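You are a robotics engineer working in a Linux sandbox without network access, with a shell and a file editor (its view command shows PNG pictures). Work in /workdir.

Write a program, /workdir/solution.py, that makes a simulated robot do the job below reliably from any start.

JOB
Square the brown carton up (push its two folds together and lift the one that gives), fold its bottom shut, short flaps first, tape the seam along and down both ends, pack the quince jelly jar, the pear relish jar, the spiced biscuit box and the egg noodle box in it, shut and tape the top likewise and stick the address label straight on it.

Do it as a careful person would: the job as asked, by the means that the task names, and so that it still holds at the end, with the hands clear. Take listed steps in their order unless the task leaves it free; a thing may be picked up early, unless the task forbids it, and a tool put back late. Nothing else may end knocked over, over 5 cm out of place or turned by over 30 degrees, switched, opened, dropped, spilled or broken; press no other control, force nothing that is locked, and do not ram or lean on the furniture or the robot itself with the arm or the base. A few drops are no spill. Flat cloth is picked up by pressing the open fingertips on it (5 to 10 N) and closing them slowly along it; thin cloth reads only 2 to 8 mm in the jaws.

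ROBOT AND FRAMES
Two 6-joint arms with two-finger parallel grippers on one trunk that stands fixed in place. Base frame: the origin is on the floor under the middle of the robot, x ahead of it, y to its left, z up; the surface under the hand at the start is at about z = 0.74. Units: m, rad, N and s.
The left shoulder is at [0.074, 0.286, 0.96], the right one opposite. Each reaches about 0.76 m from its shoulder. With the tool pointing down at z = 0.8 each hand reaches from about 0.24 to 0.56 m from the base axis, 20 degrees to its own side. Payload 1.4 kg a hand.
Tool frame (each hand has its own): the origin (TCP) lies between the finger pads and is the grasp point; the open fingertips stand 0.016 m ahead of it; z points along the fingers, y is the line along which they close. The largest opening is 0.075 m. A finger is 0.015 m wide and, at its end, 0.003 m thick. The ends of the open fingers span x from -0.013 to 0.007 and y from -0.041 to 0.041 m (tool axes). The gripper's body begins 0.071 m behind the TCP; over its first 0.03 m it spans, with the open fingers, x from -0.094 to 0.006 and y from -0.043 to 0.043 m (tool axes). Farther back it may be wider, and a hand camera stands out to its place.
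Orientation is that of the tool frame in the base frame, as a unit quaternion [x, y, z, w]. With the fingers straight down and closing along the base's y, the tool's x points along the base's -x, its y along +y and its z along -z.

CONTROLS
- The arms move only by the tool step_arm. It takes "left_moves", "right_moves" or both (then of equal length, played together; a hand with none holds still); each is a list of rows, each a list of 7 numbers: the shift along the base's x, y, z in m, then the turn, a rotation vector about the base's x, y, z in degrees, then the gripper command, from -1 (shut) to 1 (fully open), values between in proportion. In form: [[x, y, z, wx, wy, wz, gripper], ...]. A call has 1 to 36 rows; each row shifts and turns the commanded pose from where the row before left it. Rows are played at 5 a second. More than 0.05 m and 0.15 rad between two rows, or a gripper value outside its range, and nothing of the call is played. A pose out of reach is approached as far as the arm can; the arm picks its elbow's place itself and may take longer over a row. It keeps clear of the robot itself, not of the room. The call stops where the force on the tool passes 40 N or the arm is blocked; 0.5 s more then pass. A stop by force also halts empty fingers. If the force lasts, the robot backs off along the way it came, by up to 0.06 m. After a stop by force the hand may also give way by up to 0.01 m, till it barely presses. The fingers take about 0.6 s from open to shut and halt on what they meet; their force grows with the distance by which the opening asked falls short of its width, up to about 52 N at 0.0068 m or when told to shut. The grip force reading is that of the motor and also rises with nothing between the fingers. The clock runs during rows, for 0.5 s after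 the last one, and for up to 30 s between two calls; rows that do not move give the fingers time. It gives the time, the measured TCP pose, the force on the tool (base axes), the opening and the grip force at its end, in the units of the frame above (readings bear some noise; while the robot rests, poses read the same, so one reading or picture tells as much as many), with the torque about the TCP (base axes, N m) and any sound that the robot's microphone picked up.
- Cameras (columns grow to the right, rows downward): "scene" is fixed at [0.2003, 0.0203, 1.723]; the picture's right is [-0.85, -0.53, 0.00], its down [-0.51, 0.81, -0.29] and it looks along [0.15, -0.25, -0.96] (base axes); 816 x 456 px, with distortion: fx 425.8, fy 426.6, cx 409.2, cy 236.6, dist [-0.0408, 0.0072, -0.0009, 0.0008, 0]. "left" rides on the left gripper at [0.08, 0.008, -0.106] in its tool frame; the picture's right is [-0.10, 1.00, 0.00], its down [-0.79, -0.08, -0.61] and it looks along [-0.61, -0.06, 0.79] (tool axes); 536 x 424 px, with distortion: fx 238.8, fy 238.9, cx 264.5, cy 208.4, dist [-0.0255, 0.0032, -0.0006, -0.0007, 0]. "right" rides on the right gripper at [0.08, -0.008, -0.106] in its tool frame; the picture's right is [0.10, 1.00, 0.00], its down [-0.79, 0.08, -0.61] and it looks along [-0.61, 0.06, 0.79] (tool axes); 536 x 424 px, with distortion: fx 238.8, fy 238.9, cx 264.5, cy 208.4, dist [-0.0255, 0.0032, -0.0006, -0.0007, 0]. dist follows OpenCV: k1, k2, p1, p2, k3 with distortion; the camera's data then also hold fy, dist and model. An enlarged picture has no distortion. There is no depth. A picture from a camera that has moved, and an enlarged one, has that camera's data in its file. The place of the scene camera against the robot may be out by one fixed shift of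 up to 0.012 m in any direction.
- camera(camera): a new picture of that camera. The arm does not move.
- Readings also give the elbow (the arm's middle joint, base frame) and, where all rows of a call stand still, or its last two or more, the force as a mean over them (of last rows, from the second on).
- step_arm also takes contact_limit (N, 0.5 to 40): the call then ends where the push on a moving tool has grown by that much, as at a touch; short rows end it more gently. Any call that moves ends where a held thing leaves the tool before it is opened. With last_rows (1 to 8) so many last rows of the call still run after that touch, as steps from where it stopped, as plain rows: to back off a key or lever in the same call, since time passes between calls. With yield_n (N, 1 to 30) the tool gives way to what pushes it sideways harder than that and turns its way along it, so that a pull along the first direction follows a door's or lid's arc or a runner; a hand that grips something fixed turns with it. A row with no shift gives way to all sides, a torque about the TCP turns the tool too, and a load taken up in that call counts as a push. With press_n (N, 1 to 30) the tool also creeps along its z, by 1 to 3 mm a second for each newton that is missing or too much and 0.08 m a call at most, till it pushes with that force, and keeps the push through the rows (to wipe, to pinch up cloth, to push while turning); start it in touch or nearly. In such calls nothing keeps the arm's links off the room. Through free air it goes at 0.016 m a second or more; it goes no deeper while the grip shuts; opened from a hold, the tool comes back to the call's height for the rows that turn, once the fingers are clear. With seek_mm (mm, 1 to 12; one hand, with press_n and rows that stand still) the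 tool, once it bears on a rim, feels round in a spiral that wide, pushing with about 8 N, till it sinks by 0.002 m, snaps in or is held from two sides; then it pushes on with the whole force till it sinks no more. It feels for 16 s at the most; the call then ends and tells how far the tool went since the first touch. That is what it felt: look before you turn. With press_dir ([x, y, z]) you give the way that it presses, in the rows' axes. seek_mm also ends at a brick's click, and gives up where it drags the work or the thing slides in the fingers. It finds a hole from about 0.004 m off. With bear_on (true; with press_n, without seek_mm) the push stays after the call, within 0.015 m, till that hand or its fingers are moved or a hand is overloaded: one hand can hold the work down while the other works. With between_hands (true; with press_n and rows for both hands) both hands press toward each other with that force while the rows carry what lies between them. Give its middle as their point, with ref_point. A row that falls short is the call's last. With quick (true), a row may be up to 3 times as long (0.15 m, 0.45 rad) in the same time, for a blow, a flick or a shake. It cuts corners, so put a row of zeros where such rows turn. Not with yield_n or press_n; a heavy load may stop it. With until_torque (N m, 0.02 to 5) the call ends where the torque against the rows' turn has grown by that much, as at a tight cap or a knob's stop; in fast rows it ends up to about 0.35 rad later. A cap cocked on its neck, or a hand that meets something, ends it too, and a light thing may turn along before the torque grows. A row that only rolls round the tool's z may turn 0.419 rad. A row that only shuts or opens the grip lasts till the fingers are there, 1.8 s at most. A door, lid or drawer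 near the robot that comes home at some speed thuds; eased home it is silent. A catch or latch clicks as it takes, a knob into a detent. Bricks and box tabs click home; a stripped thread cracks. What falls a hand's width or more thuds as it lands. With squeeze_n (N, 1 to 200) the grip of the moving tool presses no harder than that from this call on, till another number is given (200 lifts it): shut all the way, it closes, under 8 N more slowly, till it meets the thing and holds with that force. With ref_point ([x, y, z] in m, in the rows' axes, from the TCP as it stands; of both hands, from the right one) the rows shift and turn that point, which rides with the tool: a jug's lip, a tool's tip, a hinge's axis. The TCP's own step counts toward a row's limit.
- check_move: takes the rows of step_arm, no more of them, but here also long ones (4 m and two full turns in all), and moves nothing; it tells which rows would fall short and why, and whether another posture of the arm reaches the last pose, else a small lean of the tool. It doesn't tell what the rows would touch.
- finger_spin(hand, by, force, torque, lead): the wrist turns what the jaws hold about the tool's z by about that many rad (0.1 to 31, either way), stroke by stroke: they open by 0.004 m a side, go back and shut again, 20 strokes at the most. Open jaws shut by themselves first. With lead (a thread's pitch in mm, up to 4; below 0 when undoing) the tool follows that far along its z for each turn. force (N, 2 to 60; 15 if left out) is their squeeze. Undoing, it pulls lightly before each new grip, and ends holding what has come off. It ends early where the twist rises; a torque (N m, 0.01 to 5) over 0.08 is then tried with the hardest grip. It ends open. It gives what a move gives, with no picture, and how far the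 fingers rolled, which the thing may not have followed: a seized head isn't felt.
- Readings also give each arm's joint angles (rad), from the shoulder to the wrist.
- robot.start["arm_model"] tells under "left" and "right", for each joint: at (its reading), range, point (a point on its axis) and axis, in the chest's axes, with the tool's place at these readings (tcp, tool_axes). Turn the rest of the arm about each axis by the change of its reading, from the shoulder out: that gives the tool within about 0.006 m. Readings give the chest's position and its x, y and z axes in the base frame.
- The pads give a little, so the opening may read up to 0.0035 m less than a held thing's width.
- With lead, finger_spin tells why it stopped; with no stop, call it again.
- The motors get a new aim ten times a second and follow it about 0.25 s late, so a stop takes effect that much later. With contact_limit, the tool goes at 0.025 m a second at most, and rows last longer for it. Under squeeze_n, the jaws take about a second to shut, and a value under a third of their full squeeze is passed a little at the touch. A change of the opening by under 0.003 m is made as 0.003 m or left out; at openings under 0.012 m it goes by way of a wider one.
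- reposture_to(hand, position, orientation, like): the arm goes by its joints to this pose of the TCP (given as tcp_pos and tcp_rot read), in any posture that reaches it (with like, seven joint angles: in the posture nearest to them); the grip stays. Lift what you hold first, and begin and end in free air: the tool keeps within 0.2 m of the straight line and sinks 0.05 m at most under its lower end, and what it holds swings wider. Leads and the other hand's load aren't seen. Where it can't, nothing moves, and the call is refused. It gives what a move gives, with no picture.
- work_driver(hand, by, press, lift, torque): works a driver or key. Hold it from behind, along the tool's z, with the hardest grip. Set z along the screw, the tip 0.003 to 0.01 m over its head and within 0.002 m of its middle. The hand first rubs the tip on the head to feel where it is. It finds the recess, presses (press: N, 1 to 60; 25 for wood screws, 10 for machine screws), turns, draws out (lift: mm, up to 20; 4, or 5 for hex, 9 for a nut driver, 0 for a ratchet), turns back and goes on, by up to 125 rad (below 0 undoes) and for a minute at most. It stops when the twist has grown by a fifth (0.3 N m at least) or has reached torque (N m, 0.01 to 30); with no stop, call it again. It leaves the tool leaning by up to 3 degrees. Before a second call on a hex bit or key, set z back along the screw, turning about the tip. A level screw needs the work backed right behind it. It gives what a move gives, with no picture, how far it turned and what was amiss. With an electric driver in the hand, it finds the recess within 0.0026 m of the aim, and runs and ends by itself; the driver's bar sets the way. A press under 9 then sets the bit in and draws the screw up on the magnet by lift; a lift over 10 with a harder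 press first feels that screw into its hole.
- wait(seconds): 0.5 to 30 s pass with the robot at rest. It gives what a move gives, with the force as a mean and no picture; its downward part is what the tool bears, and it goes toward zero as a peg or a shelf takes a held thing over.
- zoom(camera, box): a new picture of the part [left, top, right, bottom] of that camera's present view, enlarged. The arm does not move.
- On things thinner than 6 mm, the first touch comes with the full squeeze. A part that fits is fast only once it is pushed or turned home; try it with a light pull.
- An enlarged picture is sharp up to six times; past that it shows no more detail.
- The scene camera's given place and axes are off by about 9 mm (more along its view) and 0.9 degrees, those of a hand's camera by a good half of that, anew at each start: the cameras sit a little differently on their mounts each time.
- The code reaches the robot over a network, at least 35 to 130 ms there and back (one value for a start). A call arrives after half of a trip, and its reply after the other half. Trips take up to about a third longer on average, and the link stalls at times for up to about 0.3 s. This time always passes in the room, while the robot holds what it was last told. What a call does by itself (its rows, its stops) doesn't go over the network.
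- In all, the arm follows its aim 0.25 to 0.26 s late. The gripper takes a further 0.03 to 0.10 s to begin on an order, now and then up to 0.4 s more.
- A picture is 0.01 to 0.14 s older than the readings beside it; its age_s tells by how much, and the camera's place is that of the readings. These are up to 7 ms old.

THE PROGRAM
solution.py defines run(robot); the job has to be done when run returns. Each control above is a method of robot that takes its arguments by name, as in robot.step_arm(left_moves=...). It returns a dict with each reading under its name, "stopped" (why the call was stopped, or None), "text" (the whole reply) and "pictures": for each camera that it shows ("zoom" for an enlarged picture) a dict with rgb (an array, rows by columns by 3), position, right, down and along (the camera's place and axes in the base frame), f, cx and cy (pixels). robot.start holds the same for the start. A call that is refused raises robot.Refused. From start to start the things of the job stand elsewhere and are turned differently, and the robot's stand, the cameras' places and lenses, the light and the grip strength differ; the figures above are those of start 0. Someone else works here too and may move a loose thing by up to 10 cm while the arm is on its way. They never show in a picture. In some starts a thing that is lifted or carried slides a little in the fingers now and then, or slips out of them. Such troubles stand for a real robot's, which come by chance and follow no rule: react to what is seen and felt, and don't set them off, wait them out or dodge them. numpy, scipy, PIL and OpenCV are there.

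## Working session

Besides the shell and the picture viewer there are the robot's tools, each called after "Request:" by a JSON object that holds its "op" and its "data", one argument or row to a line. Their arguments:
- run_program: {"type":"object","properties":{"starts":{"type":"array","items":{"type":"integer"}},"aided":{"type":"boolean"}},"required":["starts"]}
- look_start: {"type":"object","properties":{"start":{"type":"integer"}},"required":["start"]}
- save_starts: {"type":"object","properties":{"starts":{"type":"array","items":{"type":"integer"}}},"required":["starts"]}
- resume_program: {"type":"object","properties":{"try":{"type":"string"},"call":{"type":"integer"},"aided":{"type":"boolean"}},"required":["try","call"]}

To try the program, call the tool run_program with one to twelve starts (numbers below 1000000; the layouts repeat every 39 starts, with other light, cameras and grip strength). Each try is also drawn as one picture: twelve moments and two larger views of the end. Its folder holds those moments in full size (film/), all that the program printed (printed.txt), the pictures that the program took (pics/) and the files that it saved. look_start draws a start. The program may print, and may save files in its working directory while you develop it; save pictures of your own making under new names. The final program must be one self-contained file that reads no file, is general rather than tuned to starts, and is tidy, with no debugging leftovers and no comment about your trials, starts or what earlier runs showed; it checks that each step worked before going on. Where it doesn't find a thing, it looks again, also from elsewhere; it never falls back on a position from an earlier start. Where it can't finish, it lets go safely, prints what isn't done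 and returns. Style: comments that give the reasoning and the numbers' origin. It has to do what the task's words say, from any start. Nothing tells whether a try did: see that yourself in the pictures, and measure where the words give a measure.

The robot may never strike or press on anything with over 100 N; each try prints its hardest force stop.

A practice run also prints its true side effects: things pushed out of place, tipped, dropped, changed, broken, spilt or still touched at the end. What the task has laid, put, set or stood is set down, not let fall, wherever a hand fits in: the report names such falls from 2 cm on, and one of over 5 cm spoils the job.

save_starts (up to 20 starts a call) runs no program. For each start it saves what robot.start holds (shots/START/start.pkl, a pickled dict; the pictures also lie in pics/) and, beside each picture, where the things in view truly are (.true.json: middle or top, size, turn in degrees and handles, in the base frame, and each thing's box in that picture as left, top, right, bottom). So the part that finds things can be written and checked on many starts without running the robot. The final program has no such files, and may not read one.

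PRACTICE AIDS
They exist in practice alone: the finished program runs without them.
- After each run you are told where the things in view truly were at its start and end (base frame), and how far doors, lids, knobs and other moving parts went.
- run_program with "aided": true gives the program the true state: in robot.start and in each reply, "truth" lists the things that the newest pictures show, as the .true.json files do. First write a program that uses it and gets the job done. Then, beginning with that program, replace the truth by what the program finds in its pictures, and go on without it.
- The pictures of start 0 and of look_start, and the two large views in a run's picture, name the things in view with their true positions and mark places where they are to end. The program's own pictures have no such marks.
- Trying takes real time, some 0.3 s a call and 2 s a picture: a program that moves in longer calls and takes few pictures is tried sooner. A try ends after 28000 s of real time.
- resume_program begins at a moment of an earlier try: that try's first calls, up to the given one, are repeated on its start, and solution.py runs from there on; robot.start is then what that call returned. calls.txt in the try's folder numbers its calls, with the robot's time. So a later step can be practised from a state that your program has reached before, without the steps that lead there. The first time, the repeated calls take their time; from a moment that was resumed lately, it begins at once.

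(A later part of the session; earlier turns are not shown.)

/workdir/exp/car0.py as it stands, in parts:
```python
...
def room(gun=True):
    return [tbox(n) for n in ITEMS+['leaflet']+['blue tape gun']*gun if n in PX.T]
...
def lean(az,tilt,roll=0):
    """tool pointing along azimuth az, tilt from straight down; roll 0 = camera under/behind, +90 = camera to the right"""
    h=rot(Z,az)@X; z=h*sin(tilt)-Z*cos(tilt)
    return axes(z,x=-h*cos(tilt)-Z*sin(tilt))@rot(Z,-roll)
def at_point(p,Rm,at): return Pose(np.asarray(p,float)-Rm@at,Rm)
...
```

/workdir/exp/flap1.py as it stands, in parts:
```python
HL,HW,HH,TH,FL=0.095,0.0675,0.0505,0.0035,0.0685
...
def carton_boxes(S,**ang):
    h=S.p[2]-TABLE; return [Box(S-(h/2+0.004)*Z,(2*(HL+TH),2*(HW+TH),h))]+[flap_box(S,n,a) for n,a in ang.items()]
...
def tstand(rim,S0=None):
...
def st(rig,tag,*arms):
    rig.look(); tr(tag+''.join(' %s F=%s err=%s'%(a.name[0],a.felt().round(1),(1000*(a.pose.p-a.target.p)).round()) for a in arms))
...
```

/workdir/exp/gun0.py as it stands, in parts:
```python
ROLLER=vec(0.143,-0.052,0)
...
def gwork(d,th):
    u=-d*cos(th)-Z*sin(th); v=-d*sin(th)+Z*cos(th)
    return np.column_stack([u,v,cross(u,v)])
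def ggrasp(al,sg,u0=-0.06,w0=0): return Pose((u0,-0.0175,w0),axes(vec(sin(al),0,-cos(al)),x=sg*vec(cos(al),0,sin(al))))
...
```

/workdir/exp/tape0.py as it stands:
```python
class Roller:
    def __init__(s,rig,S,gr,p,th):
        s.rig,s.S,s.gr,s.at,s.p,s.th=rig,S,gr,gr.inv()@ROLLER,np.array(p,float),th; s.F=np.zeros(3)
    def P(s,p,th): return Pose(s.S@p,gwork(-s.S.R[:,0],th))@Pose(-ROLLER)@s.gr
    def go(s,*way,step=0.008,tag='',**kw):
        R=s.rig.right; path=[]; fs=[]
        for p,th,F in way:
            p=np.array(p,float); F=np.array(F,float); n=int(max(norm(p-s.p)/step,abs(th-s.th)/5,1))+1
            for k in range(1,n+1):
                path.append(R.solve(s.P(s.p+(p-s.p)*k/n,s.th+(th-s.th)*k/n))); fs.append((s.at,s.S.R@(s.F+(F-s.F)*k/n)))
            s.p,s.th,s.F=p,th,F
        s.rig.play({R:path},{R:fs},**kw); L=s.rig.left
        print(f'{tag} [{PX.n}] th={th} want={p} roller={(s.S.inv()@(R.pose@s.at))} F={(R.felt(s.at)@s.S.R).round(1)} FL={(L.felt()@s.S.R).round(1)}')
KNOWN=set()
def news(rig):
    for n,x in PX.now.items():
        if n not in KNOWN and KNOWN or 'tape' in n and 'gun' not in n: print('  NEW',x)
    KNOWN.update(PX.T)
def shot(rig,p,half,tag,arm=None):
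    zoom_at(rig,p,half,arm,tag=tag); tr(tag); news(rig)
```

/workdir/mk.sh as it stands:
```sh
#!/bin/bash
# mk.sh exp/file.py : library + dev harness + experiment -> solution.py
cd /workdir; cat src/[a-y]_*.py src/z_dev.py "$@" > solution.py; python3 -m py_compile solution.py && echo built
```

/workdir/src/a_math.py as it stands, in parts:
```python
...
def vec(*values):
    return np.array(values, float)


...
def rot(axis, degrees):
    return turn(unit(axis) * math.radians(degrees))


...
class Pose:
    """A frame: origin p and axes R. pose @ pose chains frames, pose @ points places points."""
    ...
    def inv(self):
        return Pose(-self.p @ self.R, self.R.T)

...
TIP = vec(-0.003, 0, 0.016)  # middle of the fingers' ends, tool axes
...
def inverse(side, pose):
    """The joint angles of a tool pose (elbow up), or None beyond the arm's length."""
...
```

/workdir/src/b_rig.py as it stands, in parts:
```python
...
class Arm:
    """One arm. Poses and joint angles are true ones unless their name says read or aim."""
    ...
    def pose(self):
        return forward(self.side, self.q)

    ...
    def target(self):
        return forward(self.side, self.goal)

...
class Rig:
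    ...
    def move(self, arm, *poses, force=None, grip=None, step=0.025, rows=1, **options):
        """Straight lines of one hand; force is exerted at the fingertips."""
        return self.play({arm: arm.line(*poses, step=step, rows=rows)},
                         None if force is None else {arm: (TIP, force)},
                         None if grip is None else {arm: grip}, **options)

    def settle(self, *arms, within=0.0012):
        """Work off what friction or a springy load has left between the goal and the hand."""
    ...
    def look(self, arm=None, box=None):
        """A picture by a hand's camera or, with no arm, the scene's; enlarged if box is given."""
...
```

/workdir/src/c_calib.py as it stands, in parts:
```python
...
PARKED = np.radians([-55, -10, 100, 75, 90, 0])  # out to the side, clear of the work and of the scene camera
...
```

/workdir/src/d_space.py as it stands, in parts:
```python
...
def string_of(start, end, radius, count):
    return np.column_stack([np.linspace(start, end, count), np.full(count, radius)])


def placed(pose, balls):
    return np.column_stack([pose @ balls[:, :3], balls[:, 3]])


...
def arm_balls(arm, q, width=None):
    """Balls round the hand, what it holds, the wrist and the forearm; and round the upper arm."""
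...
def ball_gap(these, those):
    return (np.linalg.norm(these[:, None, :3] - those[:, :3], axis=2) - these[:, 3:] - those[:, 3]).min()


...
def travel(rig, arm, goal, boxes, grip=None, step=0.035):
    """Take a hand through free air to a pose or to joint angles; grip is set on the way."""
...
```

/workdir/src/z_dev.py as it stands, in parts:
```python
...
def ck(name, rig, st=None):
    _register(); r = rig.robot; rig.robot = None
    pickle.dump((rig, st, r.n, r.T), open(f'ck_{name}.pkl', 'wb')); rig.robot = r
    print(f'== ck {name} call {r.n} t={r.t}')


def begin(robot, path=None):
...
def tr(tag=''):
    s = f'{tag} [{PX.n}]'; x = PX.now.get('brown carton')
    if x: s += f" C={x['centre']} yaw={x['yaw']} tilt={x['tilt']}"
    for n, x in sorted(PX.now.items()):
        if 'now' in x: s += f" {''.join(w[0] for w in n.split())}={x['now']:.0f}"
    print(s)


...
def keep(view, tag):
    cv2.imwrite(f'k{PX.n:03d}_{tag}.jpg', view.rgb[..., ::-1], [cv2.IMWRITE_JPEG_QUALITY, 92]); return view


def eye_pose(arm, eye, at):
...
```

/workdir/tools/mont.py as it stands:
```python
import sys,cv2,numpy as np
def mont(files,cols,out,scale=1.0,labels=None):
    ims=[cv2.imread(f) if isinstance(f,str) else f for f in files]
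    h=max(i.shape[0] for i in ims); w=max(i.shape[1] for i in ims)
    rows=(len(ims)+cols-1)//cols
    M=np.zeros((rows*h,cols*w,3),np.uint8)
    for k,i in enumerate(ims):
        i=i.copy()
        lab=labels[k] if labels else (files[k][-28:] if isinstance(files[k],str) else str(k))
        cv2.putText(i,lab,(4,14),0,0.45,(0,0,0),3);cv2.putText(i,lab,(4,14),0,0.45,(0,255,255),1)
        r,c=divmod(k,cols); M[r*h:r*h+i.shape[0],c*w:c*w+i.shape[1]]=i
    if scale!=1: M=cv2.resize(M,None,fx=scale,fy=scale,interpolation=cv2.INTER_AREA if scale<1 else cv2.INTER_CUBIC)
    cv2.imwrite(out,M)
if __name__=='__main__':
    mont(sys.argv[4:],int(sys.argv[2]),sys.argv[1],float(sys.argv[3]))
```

View /workdir/view/a.jpg

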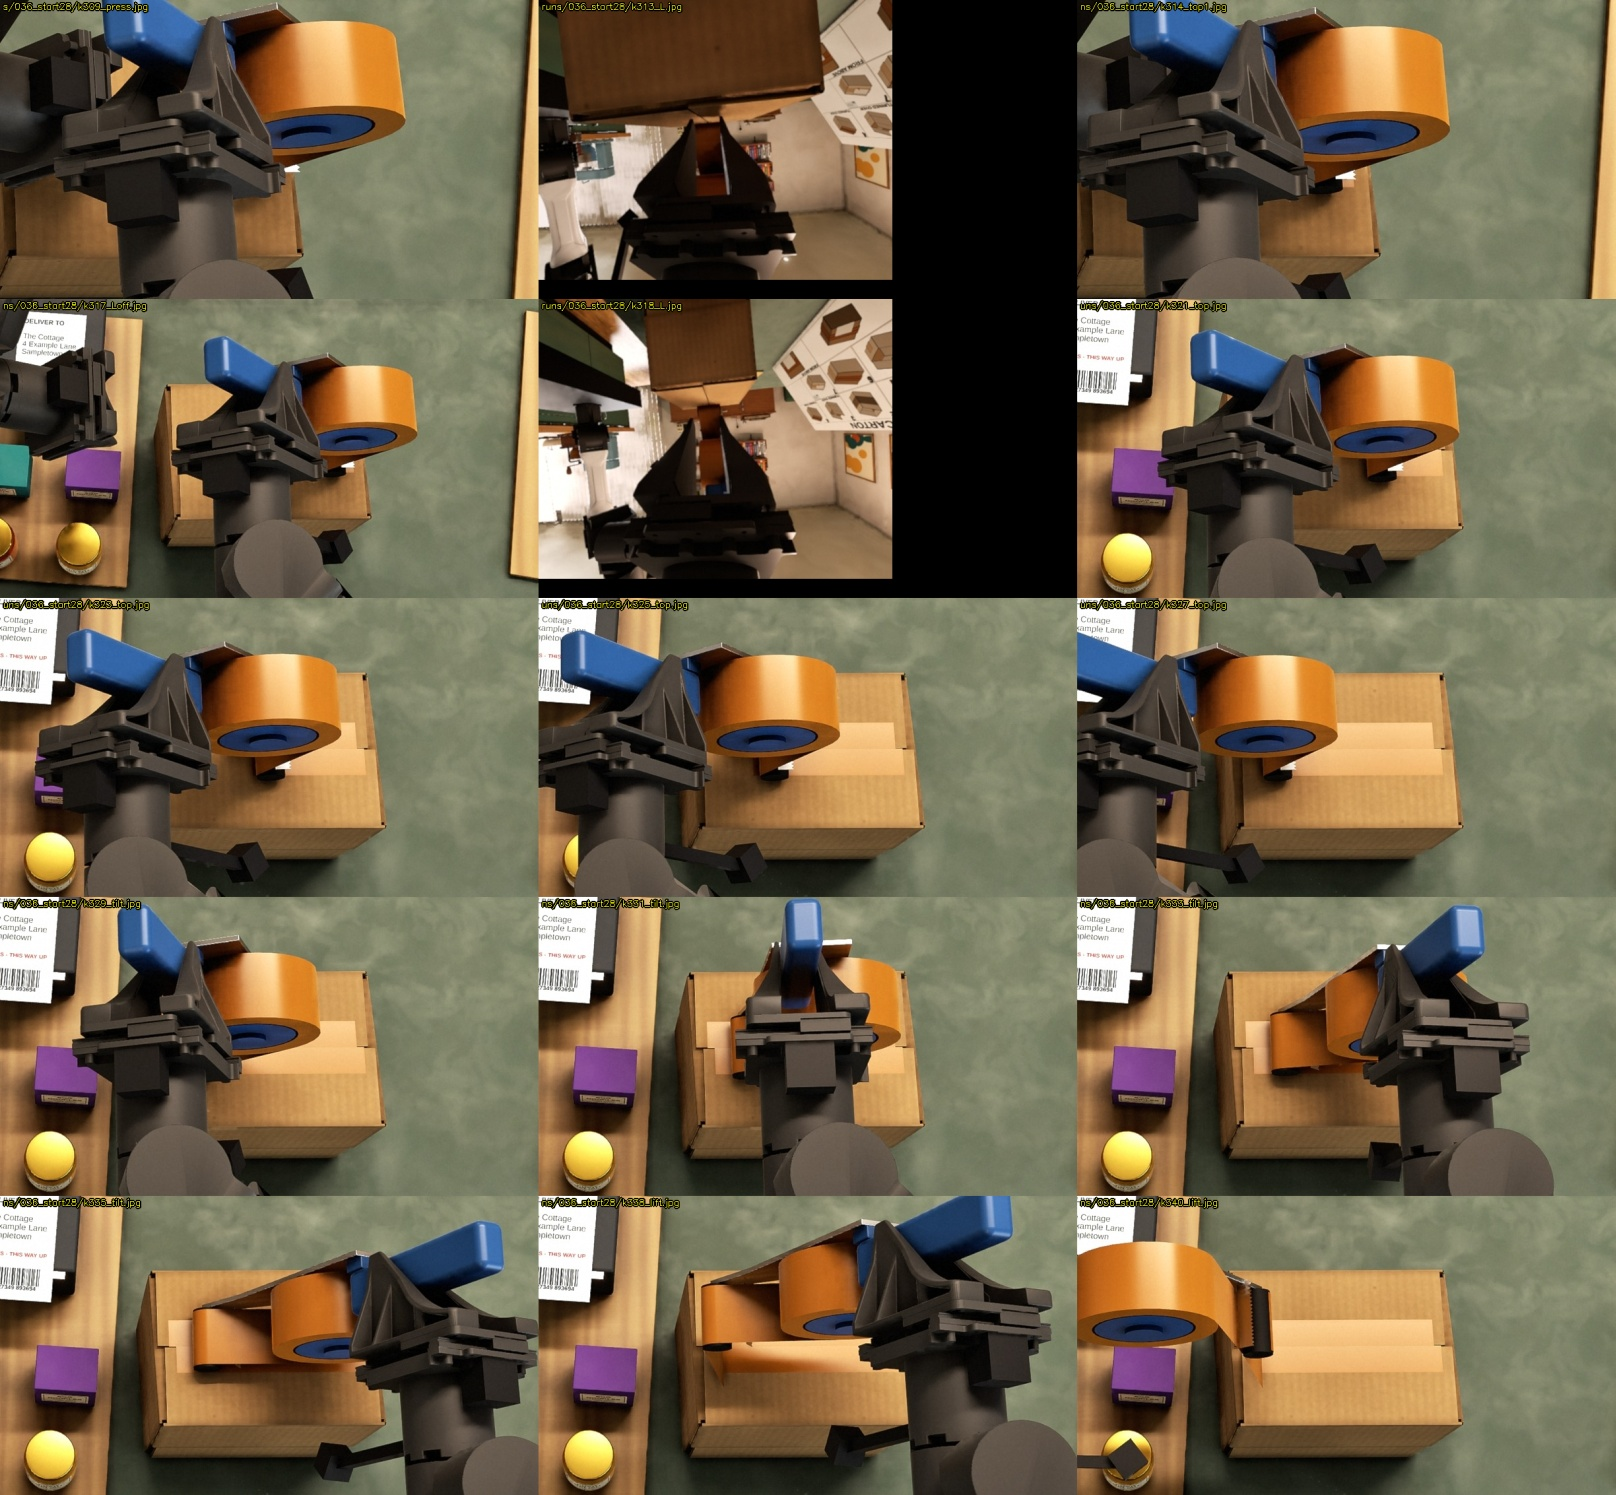

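```bash
cd /workdir
python3 tools/mont.py view/a.jpg 2 1 runs/036_start28/k327*.jpg runs/036_start28/k335*.jpg runs/036_start28/k338*.jpg runs/036_start28/k340*.jpg
```

```text
(no output)
```

View /workdir/view/a.jpg

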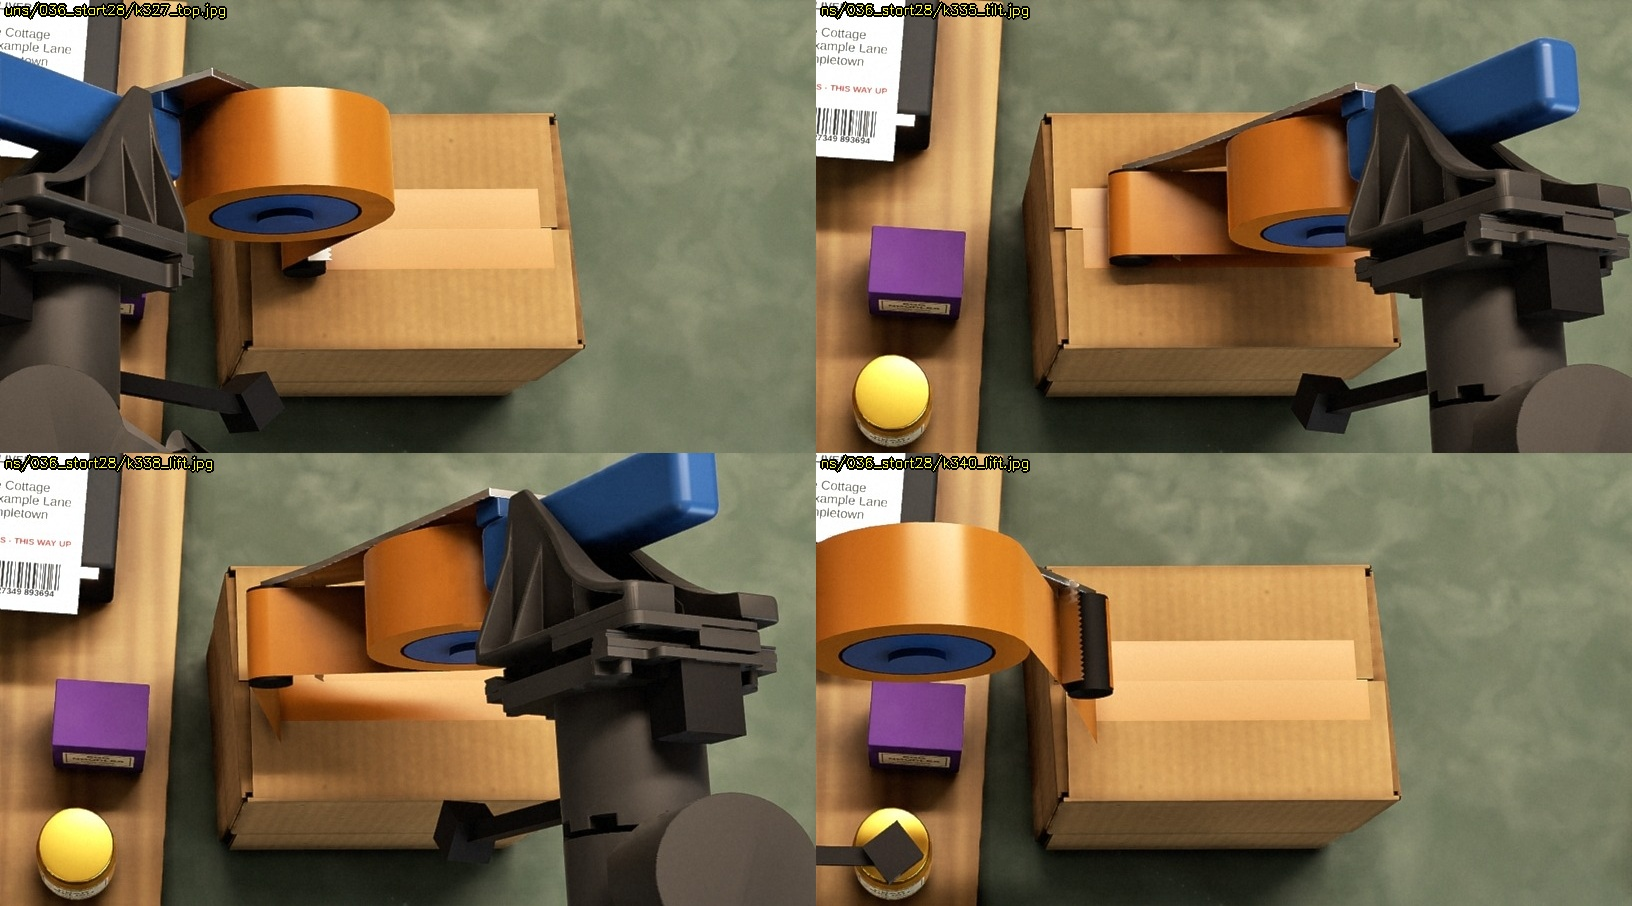

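```bash
cd /workdir; cat tools/lib.py | head -40; cat > tools/geo_tape.py <<'E'
import sys; sys.path.insert(0,'/workdir/tools')
from lib import *
for f in ('car0','flap1','gun0'): exec(open(f'/workdir/exp/{f}.py').read())
L,R=Arm('left'),Arm('right'); L.grip=0.024; R.grip=0.022
gr=ggrasp(0,1,-0.06,-0.002)
R.held=placed(gr.inv(),np.vstack([string_of((-0.14,-0.0175,0),(-0.03,-0.0175,0),0.024,5),[[0.03,0.01,0,0.06]],string_of((0.09,-0.03,0),(0.135,-0.04,0),0.034,2)]))
for rim in (0.91,0.845):
 for cx,cy,yaw in [(0.43,-0.16,-90),(0.47,-0.16,-90),(0.43,-0.22,-90),(0.47,-0.22,-90),(0.40,-0.2,-100),(0.45,-0.18,-100),(0.45,-0.12,-90),(0.45,-0.18,-80),(0.45,-0.25,-100)]:
    S=Pose((cx,cy,rim),rot(Z,yaw)); e=S.R[:,0]
    P=lambda p,th: Pose(S@p,gwork(-e,th))@Pose(-ROLLER)@gr
    way=[((-0.09,0,0.012),10),((-0.1085,0,0),0),((-0.1085,0,-0.05),-5),((-0.125,0,-0.075),30)]
    qs=[inverse(1,P(vec(*p),th)) for p,th in way]; rr=min(R.room(q) for q in qs)
    if rr<0: print(rim,cx,cy,yaw,'R room',round(rr,2)); continue
    ob=np.vstack([np.vstack(arm_balls(R,q)) for q in qs]); best=[]
    for x in (-0.02,0.02,0.06):
      for y in (0,0.05):
        for az in (-90,-70,-50,-30):
          for t in (20,30,40,50):
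            for ro in (-90,0,90):
                T=at_point(S@vec(x,y,0.002),lean(az,t,ro),TIP); q=inverse(-1,T)
                if L.room(q)<0.08: continue
                b,u=arm_balls(L,q); best.append((round(ball_gap(np.vstack([b[::3],b[-9:],u]),ob),3),x,y,az,t,ro))
    print(rim,cx,cy,yaw,'R room',round(rr,2),sorted(best)[-2:])
E
python3 tools/geo_tape.py
```

```text
import glob,sys,pickle,json,time,os
for _f in sorted(glob.glob('/workdir/src/[a-y]_*.py')): exec(compile(open(_f).read(),_f,'exec'))
np.set_printoptions(precision=4,suppress=True,linewidth=170)
import types
_m=sys.modules.setdefault('sol',types.ModuleType('sol')); _m.__getattr__=lambda k,_g=globals(): _g[k] if k in _g else type(k,(),{})
def loadpic(path):
    j=json.load(open(path+'.json')); j['rgb']=cv2.imread(path+'.png')[...,::-1]; return j
def loadck(p): return pickle.load(open('/workdir/runs/'+p,'rb'))
def calview(rig,path,start):
    """View of a saved picture with its calibrated pose (unloaded hand)."""
    v=View(loadpic(path)); nm=path.split('_')[-1]
    if norm(v.pose.p-rig.scene.p)<0.01: v.pose=rig.scene_error@v.pose; return v
    for arm in rig.arms:
        if nm not in (arm.name,'zoom'): continue
        m0=Pose(start[arm.name+'_tcp_pos'],Rotation.from_quat(start[arm.name+'_tcp_rot']).as_matrix()).inv()@View(start['pictures'][arm.name]).pose
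        q=inverse(arm.side,v.pose@m0.inv()); v.pose=forward(arm.side,q+arm.offset+FLEX*own_weight(arm.side,q))@arm.mount; v.arm=arm; return v
def draw(v,pts,col=(255,0,0),s=1,img=None):
    for u in v.project(np.array(pts)).reshape(-1,2):
        if abs(u).max()<5000: cv2.drawMarker(v.rgb if img is None else img,(int(round((u[0]+.5)*s-.5)),int(round((u[1]+.5)*s-.5))),col,cv2.MARKER_CROSS,9,1)
0.91 0.43 -0.16 -90 R room 0.36 [(np.float64(0.007), 0.02, 0, -70, 40, 0), (np.float64(0.009), 0.02, 0, -70, 50, 0)]
0.91 0.47 -0.16 -90 R room 0.4 [(np.float64(0.001), -0.02, 0.05, -30, 50, 0), (np.float64(0.007), 0.02, 0, -70, 50, 0)]
0.91 0.43 -0.22 -90 R room 0.37 [(np.float64(-0.004), 0.02, 0, -70, 50, 0), (np.float64(-0.002), -0.02, 0, -50, 40, 0)]
0.91 0.47 -0.22 -90 R room 0.4 [(np.float64(-0.01), -0.02, 0, -30, 40, 90), (np.float64(-0.009), -0.02, 0, -50, 50, 0)]
0.91 0.4 -0.2 -100 R room 0.25 [(np.float64(-0.004), -0.02, 0, -70, 40, 0), (np.float64(-0.002), -0.02, 0, -30, 30, 90)]
0.91 0.45 -0.18 -100 R room 0.32 [(np.float64(-0.0), -0.02, 0, -70, 30, -90), (np.float64(0.0), -0.02, 0, -30, 30, 90)]
0.91 0.45 -0.12 -90 R room 0.36 [(np.float64(0.017), 0.02, 0, -70, 30, -90), (np.float64(0.018), 0.02, 0, -50, 40, 0)]
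0.91 0.45 -0.18 -80 R room 0.33 [(np.float64(0.012), 0.02, 0, -70, 40, -90), (np.float64(0.02), 0.02, 0, -50, 50, 0)]
0.91 0.45 -0.25 -100 R room 0.38 [(np.float64(-0.021), -0.02, 0, -50, 40, 90), (np.float64(-0.02), -0.02, 0, -70, 50, 0)]
0.845 0.43 -0.16 -90 R room 0.36 [(np.float64(0.015), 0.06, 0, -70, 40, 90), (np.float64(0.016), 0.02, 0, -70, 40, 0)]
0.845 0.47 -0.16 -90 R room 0.4 [(np.float64(0.006), 0.02, 0, -30, 30, 90), (np.float64(0.009), 0.02, 0, -70, 50, 0)]
0.845 0.43 -0.22 -90 R room 0.28 [(np.float64(0.002), 0.02, 0, -70, 50, 0), (np.float64(0.003), -0.02, 0.05, -50, 40, 0)]
0.845 0.47 -0.22 -90 R room 0.36 [(np.float64(-0.009), -0.02, 0, -30, 30, 90), (np.float64(-0.005), -0.02, 0, -70, 40, 0)]
0.845 0.4 -0.2 -100 R room 0.25 [(np.float64(-0.004), -0.02, 0.05, -50, 50, 0), (np.float64(-0.002), -0.02, 0.05, -50, 40, 0)]
0.845 0.45 -0.18 -100 R room 0.32 [(np.float64(0.001), -0.02, 0, -50, 40, 0), (np.float64(0.002), -0.02, 0.05, -50, 50, 0)]
0.845 0.45 -0.12 -90 R room 0.31 [(np.float64(0.027), 0.02, 0, -70, 30, -90), (np.float64(0.03), 0.02, 0, -50, 40, 0)]
0.845 0.45 -0.18 -80 R room 0.24 [(np.float64(0.022), 0.02, 0, -50, 40, 0), (np.float64(0.024), 0.02, 0, -50, 50, 0)]
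0.845 0.45 -0.25 -100 R room 0.38 [(np.float64(-0.021), -0.02, 0, -50, 40, 90), (np.float64(-0.018), -0.02, 0, -70, 50, 0)]
```

```bash
cd /workdir; cat > exp/e25.py <<'E'
def run(robot):
    rig,(S,gr)=begin(robot,'034_start28/ck_ready.pkl'); L,R=rig.arms; e=S.R[:,0]; news(rig)
    g=Roller(rig,S,gr,(0.1385,0,-0.04),125); xw=HL+TH+0.01; zt=0.002+0.007; y=0.005
    rig.move(L,L.target,force=-20*Z+2*e,rows=5); st(rig,'L20',L)
    g.go(((xw+0.008,y,-0.042),125,(0,0,0))); rig.settle(R)
    for f in (1,2,3,4,5,6,7,8):
        g.go(((xw,y,-0.042),125,(-f,0,0)),tag='wall %d'%f)
        if 'heard' in rig.reply['text']: print([(k,v) for k,v in rig.reply.items() if k not in('text','truth','pictures') and k[:4] not in('left','righ')]); break
    shot(rig,S@vec(0.1,0,0),0.1,'touch'); x=(S.inv()@(R.pose@g.at))[0]; f=min(f+1,7)
    for z in (-0.03,-0.02,-0.012): g.go(((xw,y,z),125,(-f,0,0)),tag='up')
    x=(S.inv()@(R.pose@g.at))[0]; g.go(((x+0.003,y,-0.01),125,(0,0,0)),tag='unload'); rig.look(); tr(); S=g.S=tstand(0.17,S)
    g.go(((xw+0.003,y,0.015),115,(0,0,0)),((0.085,y,0.022),60,(0,0,0)),tag='over'); rig.settle(R)
    for f in (1,2,3,4,5,6,7):
        g.go(((0.085,y,zt),60,(0,0,-f)),tag='top %d'%f)
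        if 'heard' in rig.reply['text']: break
    g.go(((0.075,y,zt),60,(0,0,-8)),((0.045,y,zt),60,(0,0,-8)),tag='top')
    rig.move(L,L.target,force=-2*Z,rows=4); rig.move(L,L.target+0.015*Z,rows=3); rig.move(L,L.target+0.03*Z-0.12*e); travel(rig,L,PARKED,room(False)+carton_boxes(S))
    g.go(((-0.03,y,zt),50,(0,0,-8)),((-0.088,y,zt),20,(0,0,-6)),tag='top'); shot(rig,S.p,0.13,'top'); ck('top',rig,(S,gr))
    g.go(((-0.088,y,0.018),15,(0,0,0)),((-xw-0.006,y,0.018),-5,(0,0,0)),((-xw-0.006,y,-0.01),-10,(0,0,0)),tag='over'); rig.settle(R); shot(rig,S.p,0.13,'over')
    for x,z in ((0.002,-0.012),(-0.002,-0.02),(-0.006,-0.03),(-0.01,-0.04),(-0.014,-0.05)):
        g.go(((-xw-x,y,z),-10,(0,0,0)),tag='down'); rig.look(); tr()
    shot(rig,S.p,0.13,'down'); S=g.S=tstand(0.17,S); g.p=S.inv()@(R.target@g.at)
    g.go(((-xw-0.008,y,-0.05),0,(0,0,0)),tag='off')
    for th,x in ((10,0.012),(20,0.016),(30,0.02),(40,0.024),(50,0.03),(60,0.035)):
        g.go(((-xw-x,y,-0.05),th,(0,0,0)),tag='tilt')
        if 'snap' in rig.reply['text']: break
    shot(rig,S.p,0.13,'tilt'); g.go(((-xw-0.05,y,0.06),50,(0,0,0)),((0.25,y,0.1),100,(0,0,0)),tag='away',step=0.02); shot(rig,S.p,0.13,'away')
    travel(rig,L,eye_pose(L,S@vec(-0.25,0,0.1),S@vec(-0.1,0,-0.03)),room(False)+carton_boxes(S),grip=0.075); keep(rig.look(L),'L')
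E
./mk.sh exp/car0.py exp/flap1.py exp/gun0.py exp/tape0.py exp/e25.py; python3 tools/dry.py | tail -4
```

```text
built
dry run ok, robot time 76
```

Request:
{"op": "resume_program", "data": {
  "try": "runs/034_start28",
  "call": 302,
  "aided": true
}}

```text
start 28: the program crashed; ended at 600 s after 49 calls; force stops 0; side effects: parcel relish on the floor; parcel gun is still touched; parcel gun does not stay where it was left; picture: runs/037_start28/film.png
truly, at the start (base frame, m): quince jelly jar middle [0.365, 0.137, 0.782], turned -95.0 degrees; brown carton inside top [0.434, -0.153, 0.811], turned -115.0 degrees; pear relish jar middle [0.358, 0.042, 0.782], turned -95.0 degrees; spiced biscuit box middle [0.45, 0.135, 0.776], turned -95.0 degrees; egg noodle box middle [0.442, 0.025, 0.781], turned -95.0 degrees; address label middle [0.566, 0.073, 0.823], turned -95.0 degrees; brown carton back bottom flap middle [0.342, -0.259, 0.75], turned to 0.0 degrees (shut 90.0, open 0.0); brown carton back wall middle [0.419, -0.294, 0.75], turned to 178.0 degrees (shut 90.0, open 0.0); brown carton front bottom flap middle [0.398, -0.136, 0.742], turned to 0.0 degrees (shut 90.0, open 0.0); brown carton left bottom flap middle [0.413, -0.113, 0.748], turned to 0.0 degrees (shut 90.0, open 0.0); brown carton left wall middle [0.486, -0.146, 0.748], turned to 2.0 degrees (shut 90.0, open 0.0); brown carton back top flap middle [0.496, -0.33, 0.75], turned to 0.0 degrees (shut 90.0, open 0.0); brown carton front top flap middle [0.552, -0.207, 0.742], turned to 0.0 degrees (shut 90.0, open 0.0); brown carton left top flap middle [0.56, -0.18, 0.748], turned to 0.0 degrees (shut 90.0, open 0.0); blue tape gun middle [0.475, -0.551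, 0.777], turned -11.0 degrees; parts board middle [0.491, 0.079, 0.744], turned -95.0 degrees
truly, at the end (base frame, m): brown carton middle [0.354, 0.024, 0.892], turned -103.0 degrees; quince jelly jar middle [0.366, 0.142, 0.782], turned -95.0 degrees; spiced biscuit box middle [0.454, 0.168, 0.776], turned -97.0 degrees; address label middle [0.566, 0.077, 0.823], turned -95.0 degrees; blue tape gun middle [0.442, 0.129, 0.98], turned -99.0 degrees; brown carton left bottom flap middle [0.438, 0.086, 0.871], turned to 89.6 degrees (shut 90.0, open 0.0); brown carton front bottom flap middle [0.391, 0.073, 0.935], turned to 56.7 degrees (shut 90.0, open 0.0); brown carton back bottom flap middle [0.464, 0.048, 0.921], turned to 89.6 degrees (shut 90.0, open 0.0); brown carton left wall middle [0.436, 0.07, 0.815], turned to 92.5 degrees (shut 90.0, open 0.0); brown carton right bottom flap middle [0.419, 0.012, 0.97], turned to 89.6 degrees (shut 90.0, open 0.0); brown carton back wall middle [0.491, 0.002, 0.891], turned to 87.5 degrees (shut 90.0, open 0.0); parts board middle [0.491, 0.083, 0.744], turned -95.0 degrees; brown carton right wall middle [0.41, -0.045, 0.968], turned to 92.5 degrees (shut 90.0, open 0.0); label feeder middle [0.592, 0.074, 0.785], turned -95.0 degrees; brown carton left top flap middle [0.425, 0.006, 0.768], turned to 4.4 degrees (shut 90.0, open 0.0); brown carton back top flap middle [0.48, -0.065, 0.839], turned to 0.0 degrees (shut 90.0, open 0.0)
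truly, parts that move: brown carton back bottom flap turns from 90 (shut) to 0 (open) degrees: 0 at the start, 0 to 89.7 on the way, 89.6 at the end; brown carton back wall turns from 90 (shut) to 0 (open) degrees: 178 at the start, 87.3 to 178 on the way, 87.5 at the end; brown carton front bottom flap turns from 90 (shut) to 0 (open) degrees: 0 at the start, 0 to 90 on the way, 56.7 at the end; brown carton left bottom flap turns from 90 (shut) to 0 (open) degrees: 0 at the start, 0 to 89.7 on the way, 89.6 at the end; brown carton left wall turns from 90 (shut) to 0 (open) degrees: 2 at the start, 2 to 92.7 on the way, 92.5 at the end; brown carton back top flap turns from 90 (shut) to 0 (open) degrees: 0 at the start, -0.5 to 0 on the way, 0 at the end; brown carton front top flap turns from 90 (shut) to 0 (open) degrees: 0 at the start, 0 to 1.3 on the way, 1.3 at the end; brown carton left top flap turns from 90 (shut) to 0 (open) degrees: 0 at the start, 0 to 6.3 on the way, 4.4 at the end
] yaw=-100.25 tilt=88 bbf=80 btf=-0 bw=87 fbf=65 lbf=89 lw=93 rbf=89 rtf=0 rw=93
== ck top call 335 t=587.7
   [336] SOUND heard: snap, rip, thud, thud
over [336] th=-10 want=[-0.1145  0.005  -0.01  ] roller=[-0.1236 -0.0094  0.0612] F=[ -8.8   0.8 -11.8] FL=[0.4 0.  9.9]
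over [340] C=[0.3516, 0.0182, 0.898] yaw=-103.25 tilt=88 bbf=88 bw=87 fbf=53 lbf=90 lw=93 rbf=90 rw=93
down [341] th=-10 want=[-0.1105  0.005  -0.012 ] roller=[-0.1269 -0.0066  0.0647] F=[ -5.2   0.9 -11.9] FL=[ 0.3  0.  10.3]
 [342] C=[0.3515, 0.0162, 0.897] yaw=-103.25 tilt=88 bbf=88 btf=0 bw=87 fbf=53 lbf=90 ltf=1 lw=93 rbf=90 rw=93
down [343] th=-10 want=[-0.1065  0.005  -0.02  ] roller=[-0.1254 -0.0079  0.0622] F=[ -4.6   1.5 -11.9] FL=[ 0.3  0.  10.3]
 [344] C=[0.3515, 0.0142, 0.896] yaw=-102.25 tilt=88 bbf=88 btf=0 bw=87 fbf=53 lbf=90 ltf=1 lw=93 rbf=90 rw=93
down [345] th=-10 want=[-0.1025  0.005  -0.03  ] roller=[-0.1198 -0.01    0.0591] F=[ -5.3   1.9 -12. ] FL=[ 0.3  0.  10.3]
 [346] C=[0.3504, 0.0123, 0.894] yaw=-103.25 tilt=89 bbf=89 btf=0 bw=87 fbf=53 lbf=90 ltf=2 lw=93 rbf=90 rw=93
down [347] th=-10 want=[-0.0985  0.005  -0.04  ] roller=[-0.1165 -0.0098  0.0504] F=[ -5.2   2.  -12. ] FL=[ 0.3  0.  10.3]
 [348] C=[0.3494, 0.0123, 0.893] yaw=-104.25 tilt=88 bbf=89 btf=0 bw=87 fbf=55 lbf=90 ltf=4 lw=93 rbf=90 rw=93
down [349] th=-10 want=[-0.0945  0.005  -0.05  ] roller=[-0.1151 -0.0084  0.0441] F=[ -5.    2.1 -12.1] FL=[ 0.3  0.  10.3]
 [350] C=[0.3494, 0.0123, 0.892] yaw=-104.25 tilt=88 bbf=90 btf=0 bw=88 fbf=57 lbf=90 ltf=4 lw=92 rbf=90 rw=92
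down [351] C=[0.3494, 0.0123, 0.892] yaw=-104.25 tilt=88 bbf=90 btf=0 bw=88 fbf=57 lbf=90 ltf=4 lw=92 rbf=90 rw=92
rim [0.4255 0.0386 0.9225] yaw -104.4 skew -4.0
Traceback (most recent call last):
  File "solution.py", line 1084, in run
    g.go(((-xw-0.008,y,-0.05),0,(0,0,0)),tag='off')
    ~~~~^^^^^^^^^^^^^^^^^^^^^^^^^^^^^^^^^^^^^^^^^^^
  File "solution.py", line 1051, in go
    path.append(R.solve(s.P(s.p+(p-s.p)*k/n,s.th+(th-s.th)*k/n))); fs.append((s.at,s.S.R@(s.F+(F-s.F)*k/n)))
                ~~~~~~~^^^^^^^^^^^^^^^^^^^^^^^^^^^^^^^^^^^^^^^^^
  File "solution.py", line 237, in solve
    raise Trouble(f"the {self.name} hand cannot reach {np.round(pose.p, 2)}")
sol.Trouble: the right hand cannot reach [0.49 0.16 0.86]
```

```bash
cd /workdir; cut -c1-150 runs/037_start28/printed.txt | head -42; python3 tools/mont.py view/a.jpg 3 0.66 runs/037_start28/k*.jpg
```

```text
   [303] STOP stopped in row 5 (left hand): the arm was blocked (hand on something outside); the commanded pose is now the measured one
L20 l F=[-0.   0.1  0.1] err=[0. 0. 0.] [304] C=[0.3557, -0.1599, 0.859] yaw=-91.25 tilt=90 bbf=75 bw=88 fbf=81 lbf=89 ltf=0 lw=92 rbf=89 rw=92
 [305] th=125 want=[ 0.1165  0.005  -0.042 ] roller=[ 0.1083 -0.0122 -0.0614] F=[ 3.4 -2.6  5. ] FL=[ 0.1 -0.1  0.2]
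wall 1 [309] th=125 want=[ 0.1085  0.005  -0.042 ] roller=[ 0.1047  0.0024 -0.0405] F=[-0.7  0.   0. ] FL=[ 0.2 -0.1  0.4]
wall 2 [310] th=125 want=[ 0.1085  0.005  -0.042 ] roller=[ 0.104   0.0018 -0.0416] F=[-1.5 -0.3  0.3] FL=[ 0.2 -0.1  0.4]
   [311] SOUND heard: rip
wall 3 [311] th=125 want=[ 0.1085  0.005  -0.042 ] roller=[ 0.0997 -0.0002 -0.0399] F=[-2.  -0.3  0.2] FL=[ 0.5 -0.1  0.7]
[('stopped', None), ('time_s', 553.4), ('chest position', [-0.0001, -0.0001, 0.96]), ('chest axes', [[1.0, 0.0, 0.0], [0.0, 1.0, 0.0001], [0.0, -0.000
touch [312] C=[0.3508, -0.1528, 0.859] yaw=-93.25 tilt=90 bbf=75 bw=88 fbf=69 lbf=89 ltf=0 lw=92 rbf=89 rw=92
up [313] th=125 want=[ 0.1085  0.005  -0.03  ] roller=[ 0.0987 -0.0038 -0.0343] F=[-2.  -1.1  1.6] FL=[ 0.6 -0.1  0.7]
up [314] th=125 want=[ 0.1085  0.005  -0.02  ] roller=[ 0.0983 -0.0057 -0.0274] F=[-1.8 -1.2  2. ] FL=[ 0.7 -0.   0.7]
up [315] th=125 want=[ 0.1085  0.005  -0.012 ] roller=[ 0.0982 -0.0065 -0.0205] F=[-2.  -1.1  1.9] FL=[0.7 0.  0.7]
unload [316] th=125 want=[ 0.1012  0.005  -0.01  ] roller=[ 0.0973 -0.0021 -0.016 ] F=[ 2.1 -1.9  2.4] FL=[0.7 0.  0.7]
 [317] C=[0.3509, -0.1518, 0.859] yaw=-93.25 tilt=90 bbf=75 bw=88 fbf=69 lbf=89 ltf=0 lw=92 rbf=89 rw=92
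rim [ 0.4204 -0.1528  0.91  ] yaw -93.0 skew -2.1
over [318] th=60 want=[0.085 0.005 0.022] roller=[ 0.106  -0.0204 -0.0019] F=[  6.4  13.8 -11.3] FL=[0.8 0.  0.8]
top 1 [322] th=60 want=[0.085 0.005 0.009] roller=[ 0.0968 -0.0076 -0.0006] F=[ 3.7  8.4 -6.3] FL=[1.3 0.  0.6]
top 2 [323] th=60 want=[0.085 0.005 0.009] roller=[ 0.0964 -0.0055 -0.    ] F=[ 3.2  7.1 -6.8] FL=[1.3 0.  0.6]
top 3 [324] th=60 want=[0.085 0.005 0.009] roller=[ 0.0957 -0.0054  0.0003] F=[ 3.4  7.5 -8.2] FL=[1.4 0.1 0.6]
top 4 [325] th=60 want=[0.085 0.005 0.009] roller=[ 0.0974 -0.0056 -0.0004] F=[ 3.2  7.  -9.1] FL=[1.4 0.1 0.6]
top 5 [326] th=60 want=[0.085 0.005 0.009] roller=[ 0.1016 -0.0099 -0.0039] F=[ 2.9  6.7 -8.9] FL=[1.4 0.1 0.6]
top 6 [327] th=60 want=[0.085 0.005 0.009] roller=[ 0.1057 -0.0206 -0.023 ] F=[ 2.7  5.6 -6.6] FL=[1.4 0.  0.7]
top 7 [328] th=60 want=[0.085 0.005 0.009] roller=[ 0.1055 -0.0205 -0.0233] F=[ 2.8  5.6 -7.8] FL=[1.4 0.  0.7]
top [329] th=60 want=[0.045 0.005 0.009] roller=[ 0.103  -0.0375 -0.025 ] F=[ 4.1 10.  -9.6] FL=[2.3 0.8 0.4]
top [334] th=20 want=[-0.088  0.005  0.009] roller=[-0.0588 -0.0306  0.0565] F=[  3.    6.7 -13.6] FL=[ 0.4  0.  10.2]
top [335] C=[0.3479, -0.0137, 0.889] yaw=-100.25 tilt=88 bbf=80 btf=-0 bw=87 fbf=65 lbf=89 lw=93 rbf=89 rtf=0 rw=93
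== ck top call 335 t=587.7
   [336] SOUND heard: snap, rip, thud, thud
over [336] th=-10 want=[-0.1145  0.005  -0.01  ] roller=[-0.1236 -0.0094  0.0612] F=[ -8.8   0.8 -11.8] FL=[0.4 0.  9.9]
over [340] C=[0.3516, 0.0182, 0.898] yaw=-103.25 tilt=88 bbf=88 bw=87 fbf=53 lbf=90 lw=93 rbf=90 rw=93
down [341] th=-10 want=[-0.1105  0.005  -0.012 ] roller=[-0.1269 -0.0066  0.0647] F=[ -5.2   0.9 -11.9] FL=[ 0.3  0.  10.3]
 [342] C=[0.3515, 0.0162, 0.897] yaw=-103.25 tilt=88 bbf=88 btf=0 bw=87 fbf=53 lbf=90 ltf=1 lw=93 rbf=90 rw=93
down [343] th=-10 want=[-0.1065  0.005  -0.02  ] roller=[-0.1254 -0.0079  0.0622] F=[ -4.6   1.5 -11.9] FL=[ 0.3  0.  10.3]
 [344] C=[0.3515, 0.0142, 0.896] yaw=-102.25 tilt=88 bbf=88 btf=0 bw=87 fbf=53 lbf=90 ltf=1 lw=93 rbf=90 rw=93
down [345] th=-10 want=[-0.1025  0.005  -0.03  ] roller=[-0.1198 -0.01    0.0591] F=[ -5.3   1.9 -12. ] FL=[ 0.3  0.  10.3]
 [346] C=[0.3504, 0.0123, 0.894] yaw=-103.25 tilt=89 bbf=89 btf=0 bw=87 fbf=53 lbf=90 ltf=2 lw=93 rbf=90 rw=93
down [347] th=-10 want=[-0.0985  0.005  -0.04  ] roller=[-0.1165 -0.0098  0.0504] F=[ -5.2   2.  -12. ] FL=[ 0.3  0.  10.3]
 [348] C=[0.3494, 0.0123, 0.893] yaw=-104.25 tilt=88 bbf=89 btf=0 bw=87 fbf=55 lbf=90 ltf=4 lw=93 rbf=90 rw=93
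down [349] th=-10 want=[-0.0945  0.005  -0.05  ] roller=[-0.1151 -0.0084  0.0441] F=[ -5.    2.1 -12.1] FL=[ 0.3  0.  10.3]
 [350] C=[0.3494, 0.0123, 0.892] yaw=-104.25 tilt=88 bbf=90 btf=0 bw=88 fbf=57 lbf=90 ltf=4 lw=92 rbf=90 rw=92
down [351] C=[0.3494, 0.0123, 0.892] yaw=-104.25 tilt=88 bbf=90 btf=0 bw=88 fbf=57 lbf=90 ltf=4 lw=92 rbf=90 rw=92
rim [0.4255 0.0386 0.9225] yaw -104.4 skew -4.0
```

```bash
cd /workdir
python3 tools/mont.py view/a.jpg 2 1 runs/037_start28/k312*.jpg runs/037_start28/k335*.jpg runs/037_start28/k351*.jpg runs/037_start28/film/11*.png; grep -n "heard" runs/037_start28/printed.txt | cut -c1-900 | sed -n 1,3p
```

```text
6:   [311] SOUND heard: rip
8:[('stopped', None), ('time_s', 553.4), ('chest position', [-0.0001, -0.0001, 0.96]), ('chest axes', [[1.0, 0.0, 0.0], [0.0, 1.0, 0.0001], [0.0, -0.0001, 1.0]]), ('heard', 'rip'), ('stops so far', 1)]
28:   [336] SOUND heard: snap, rip, thud, thud
```

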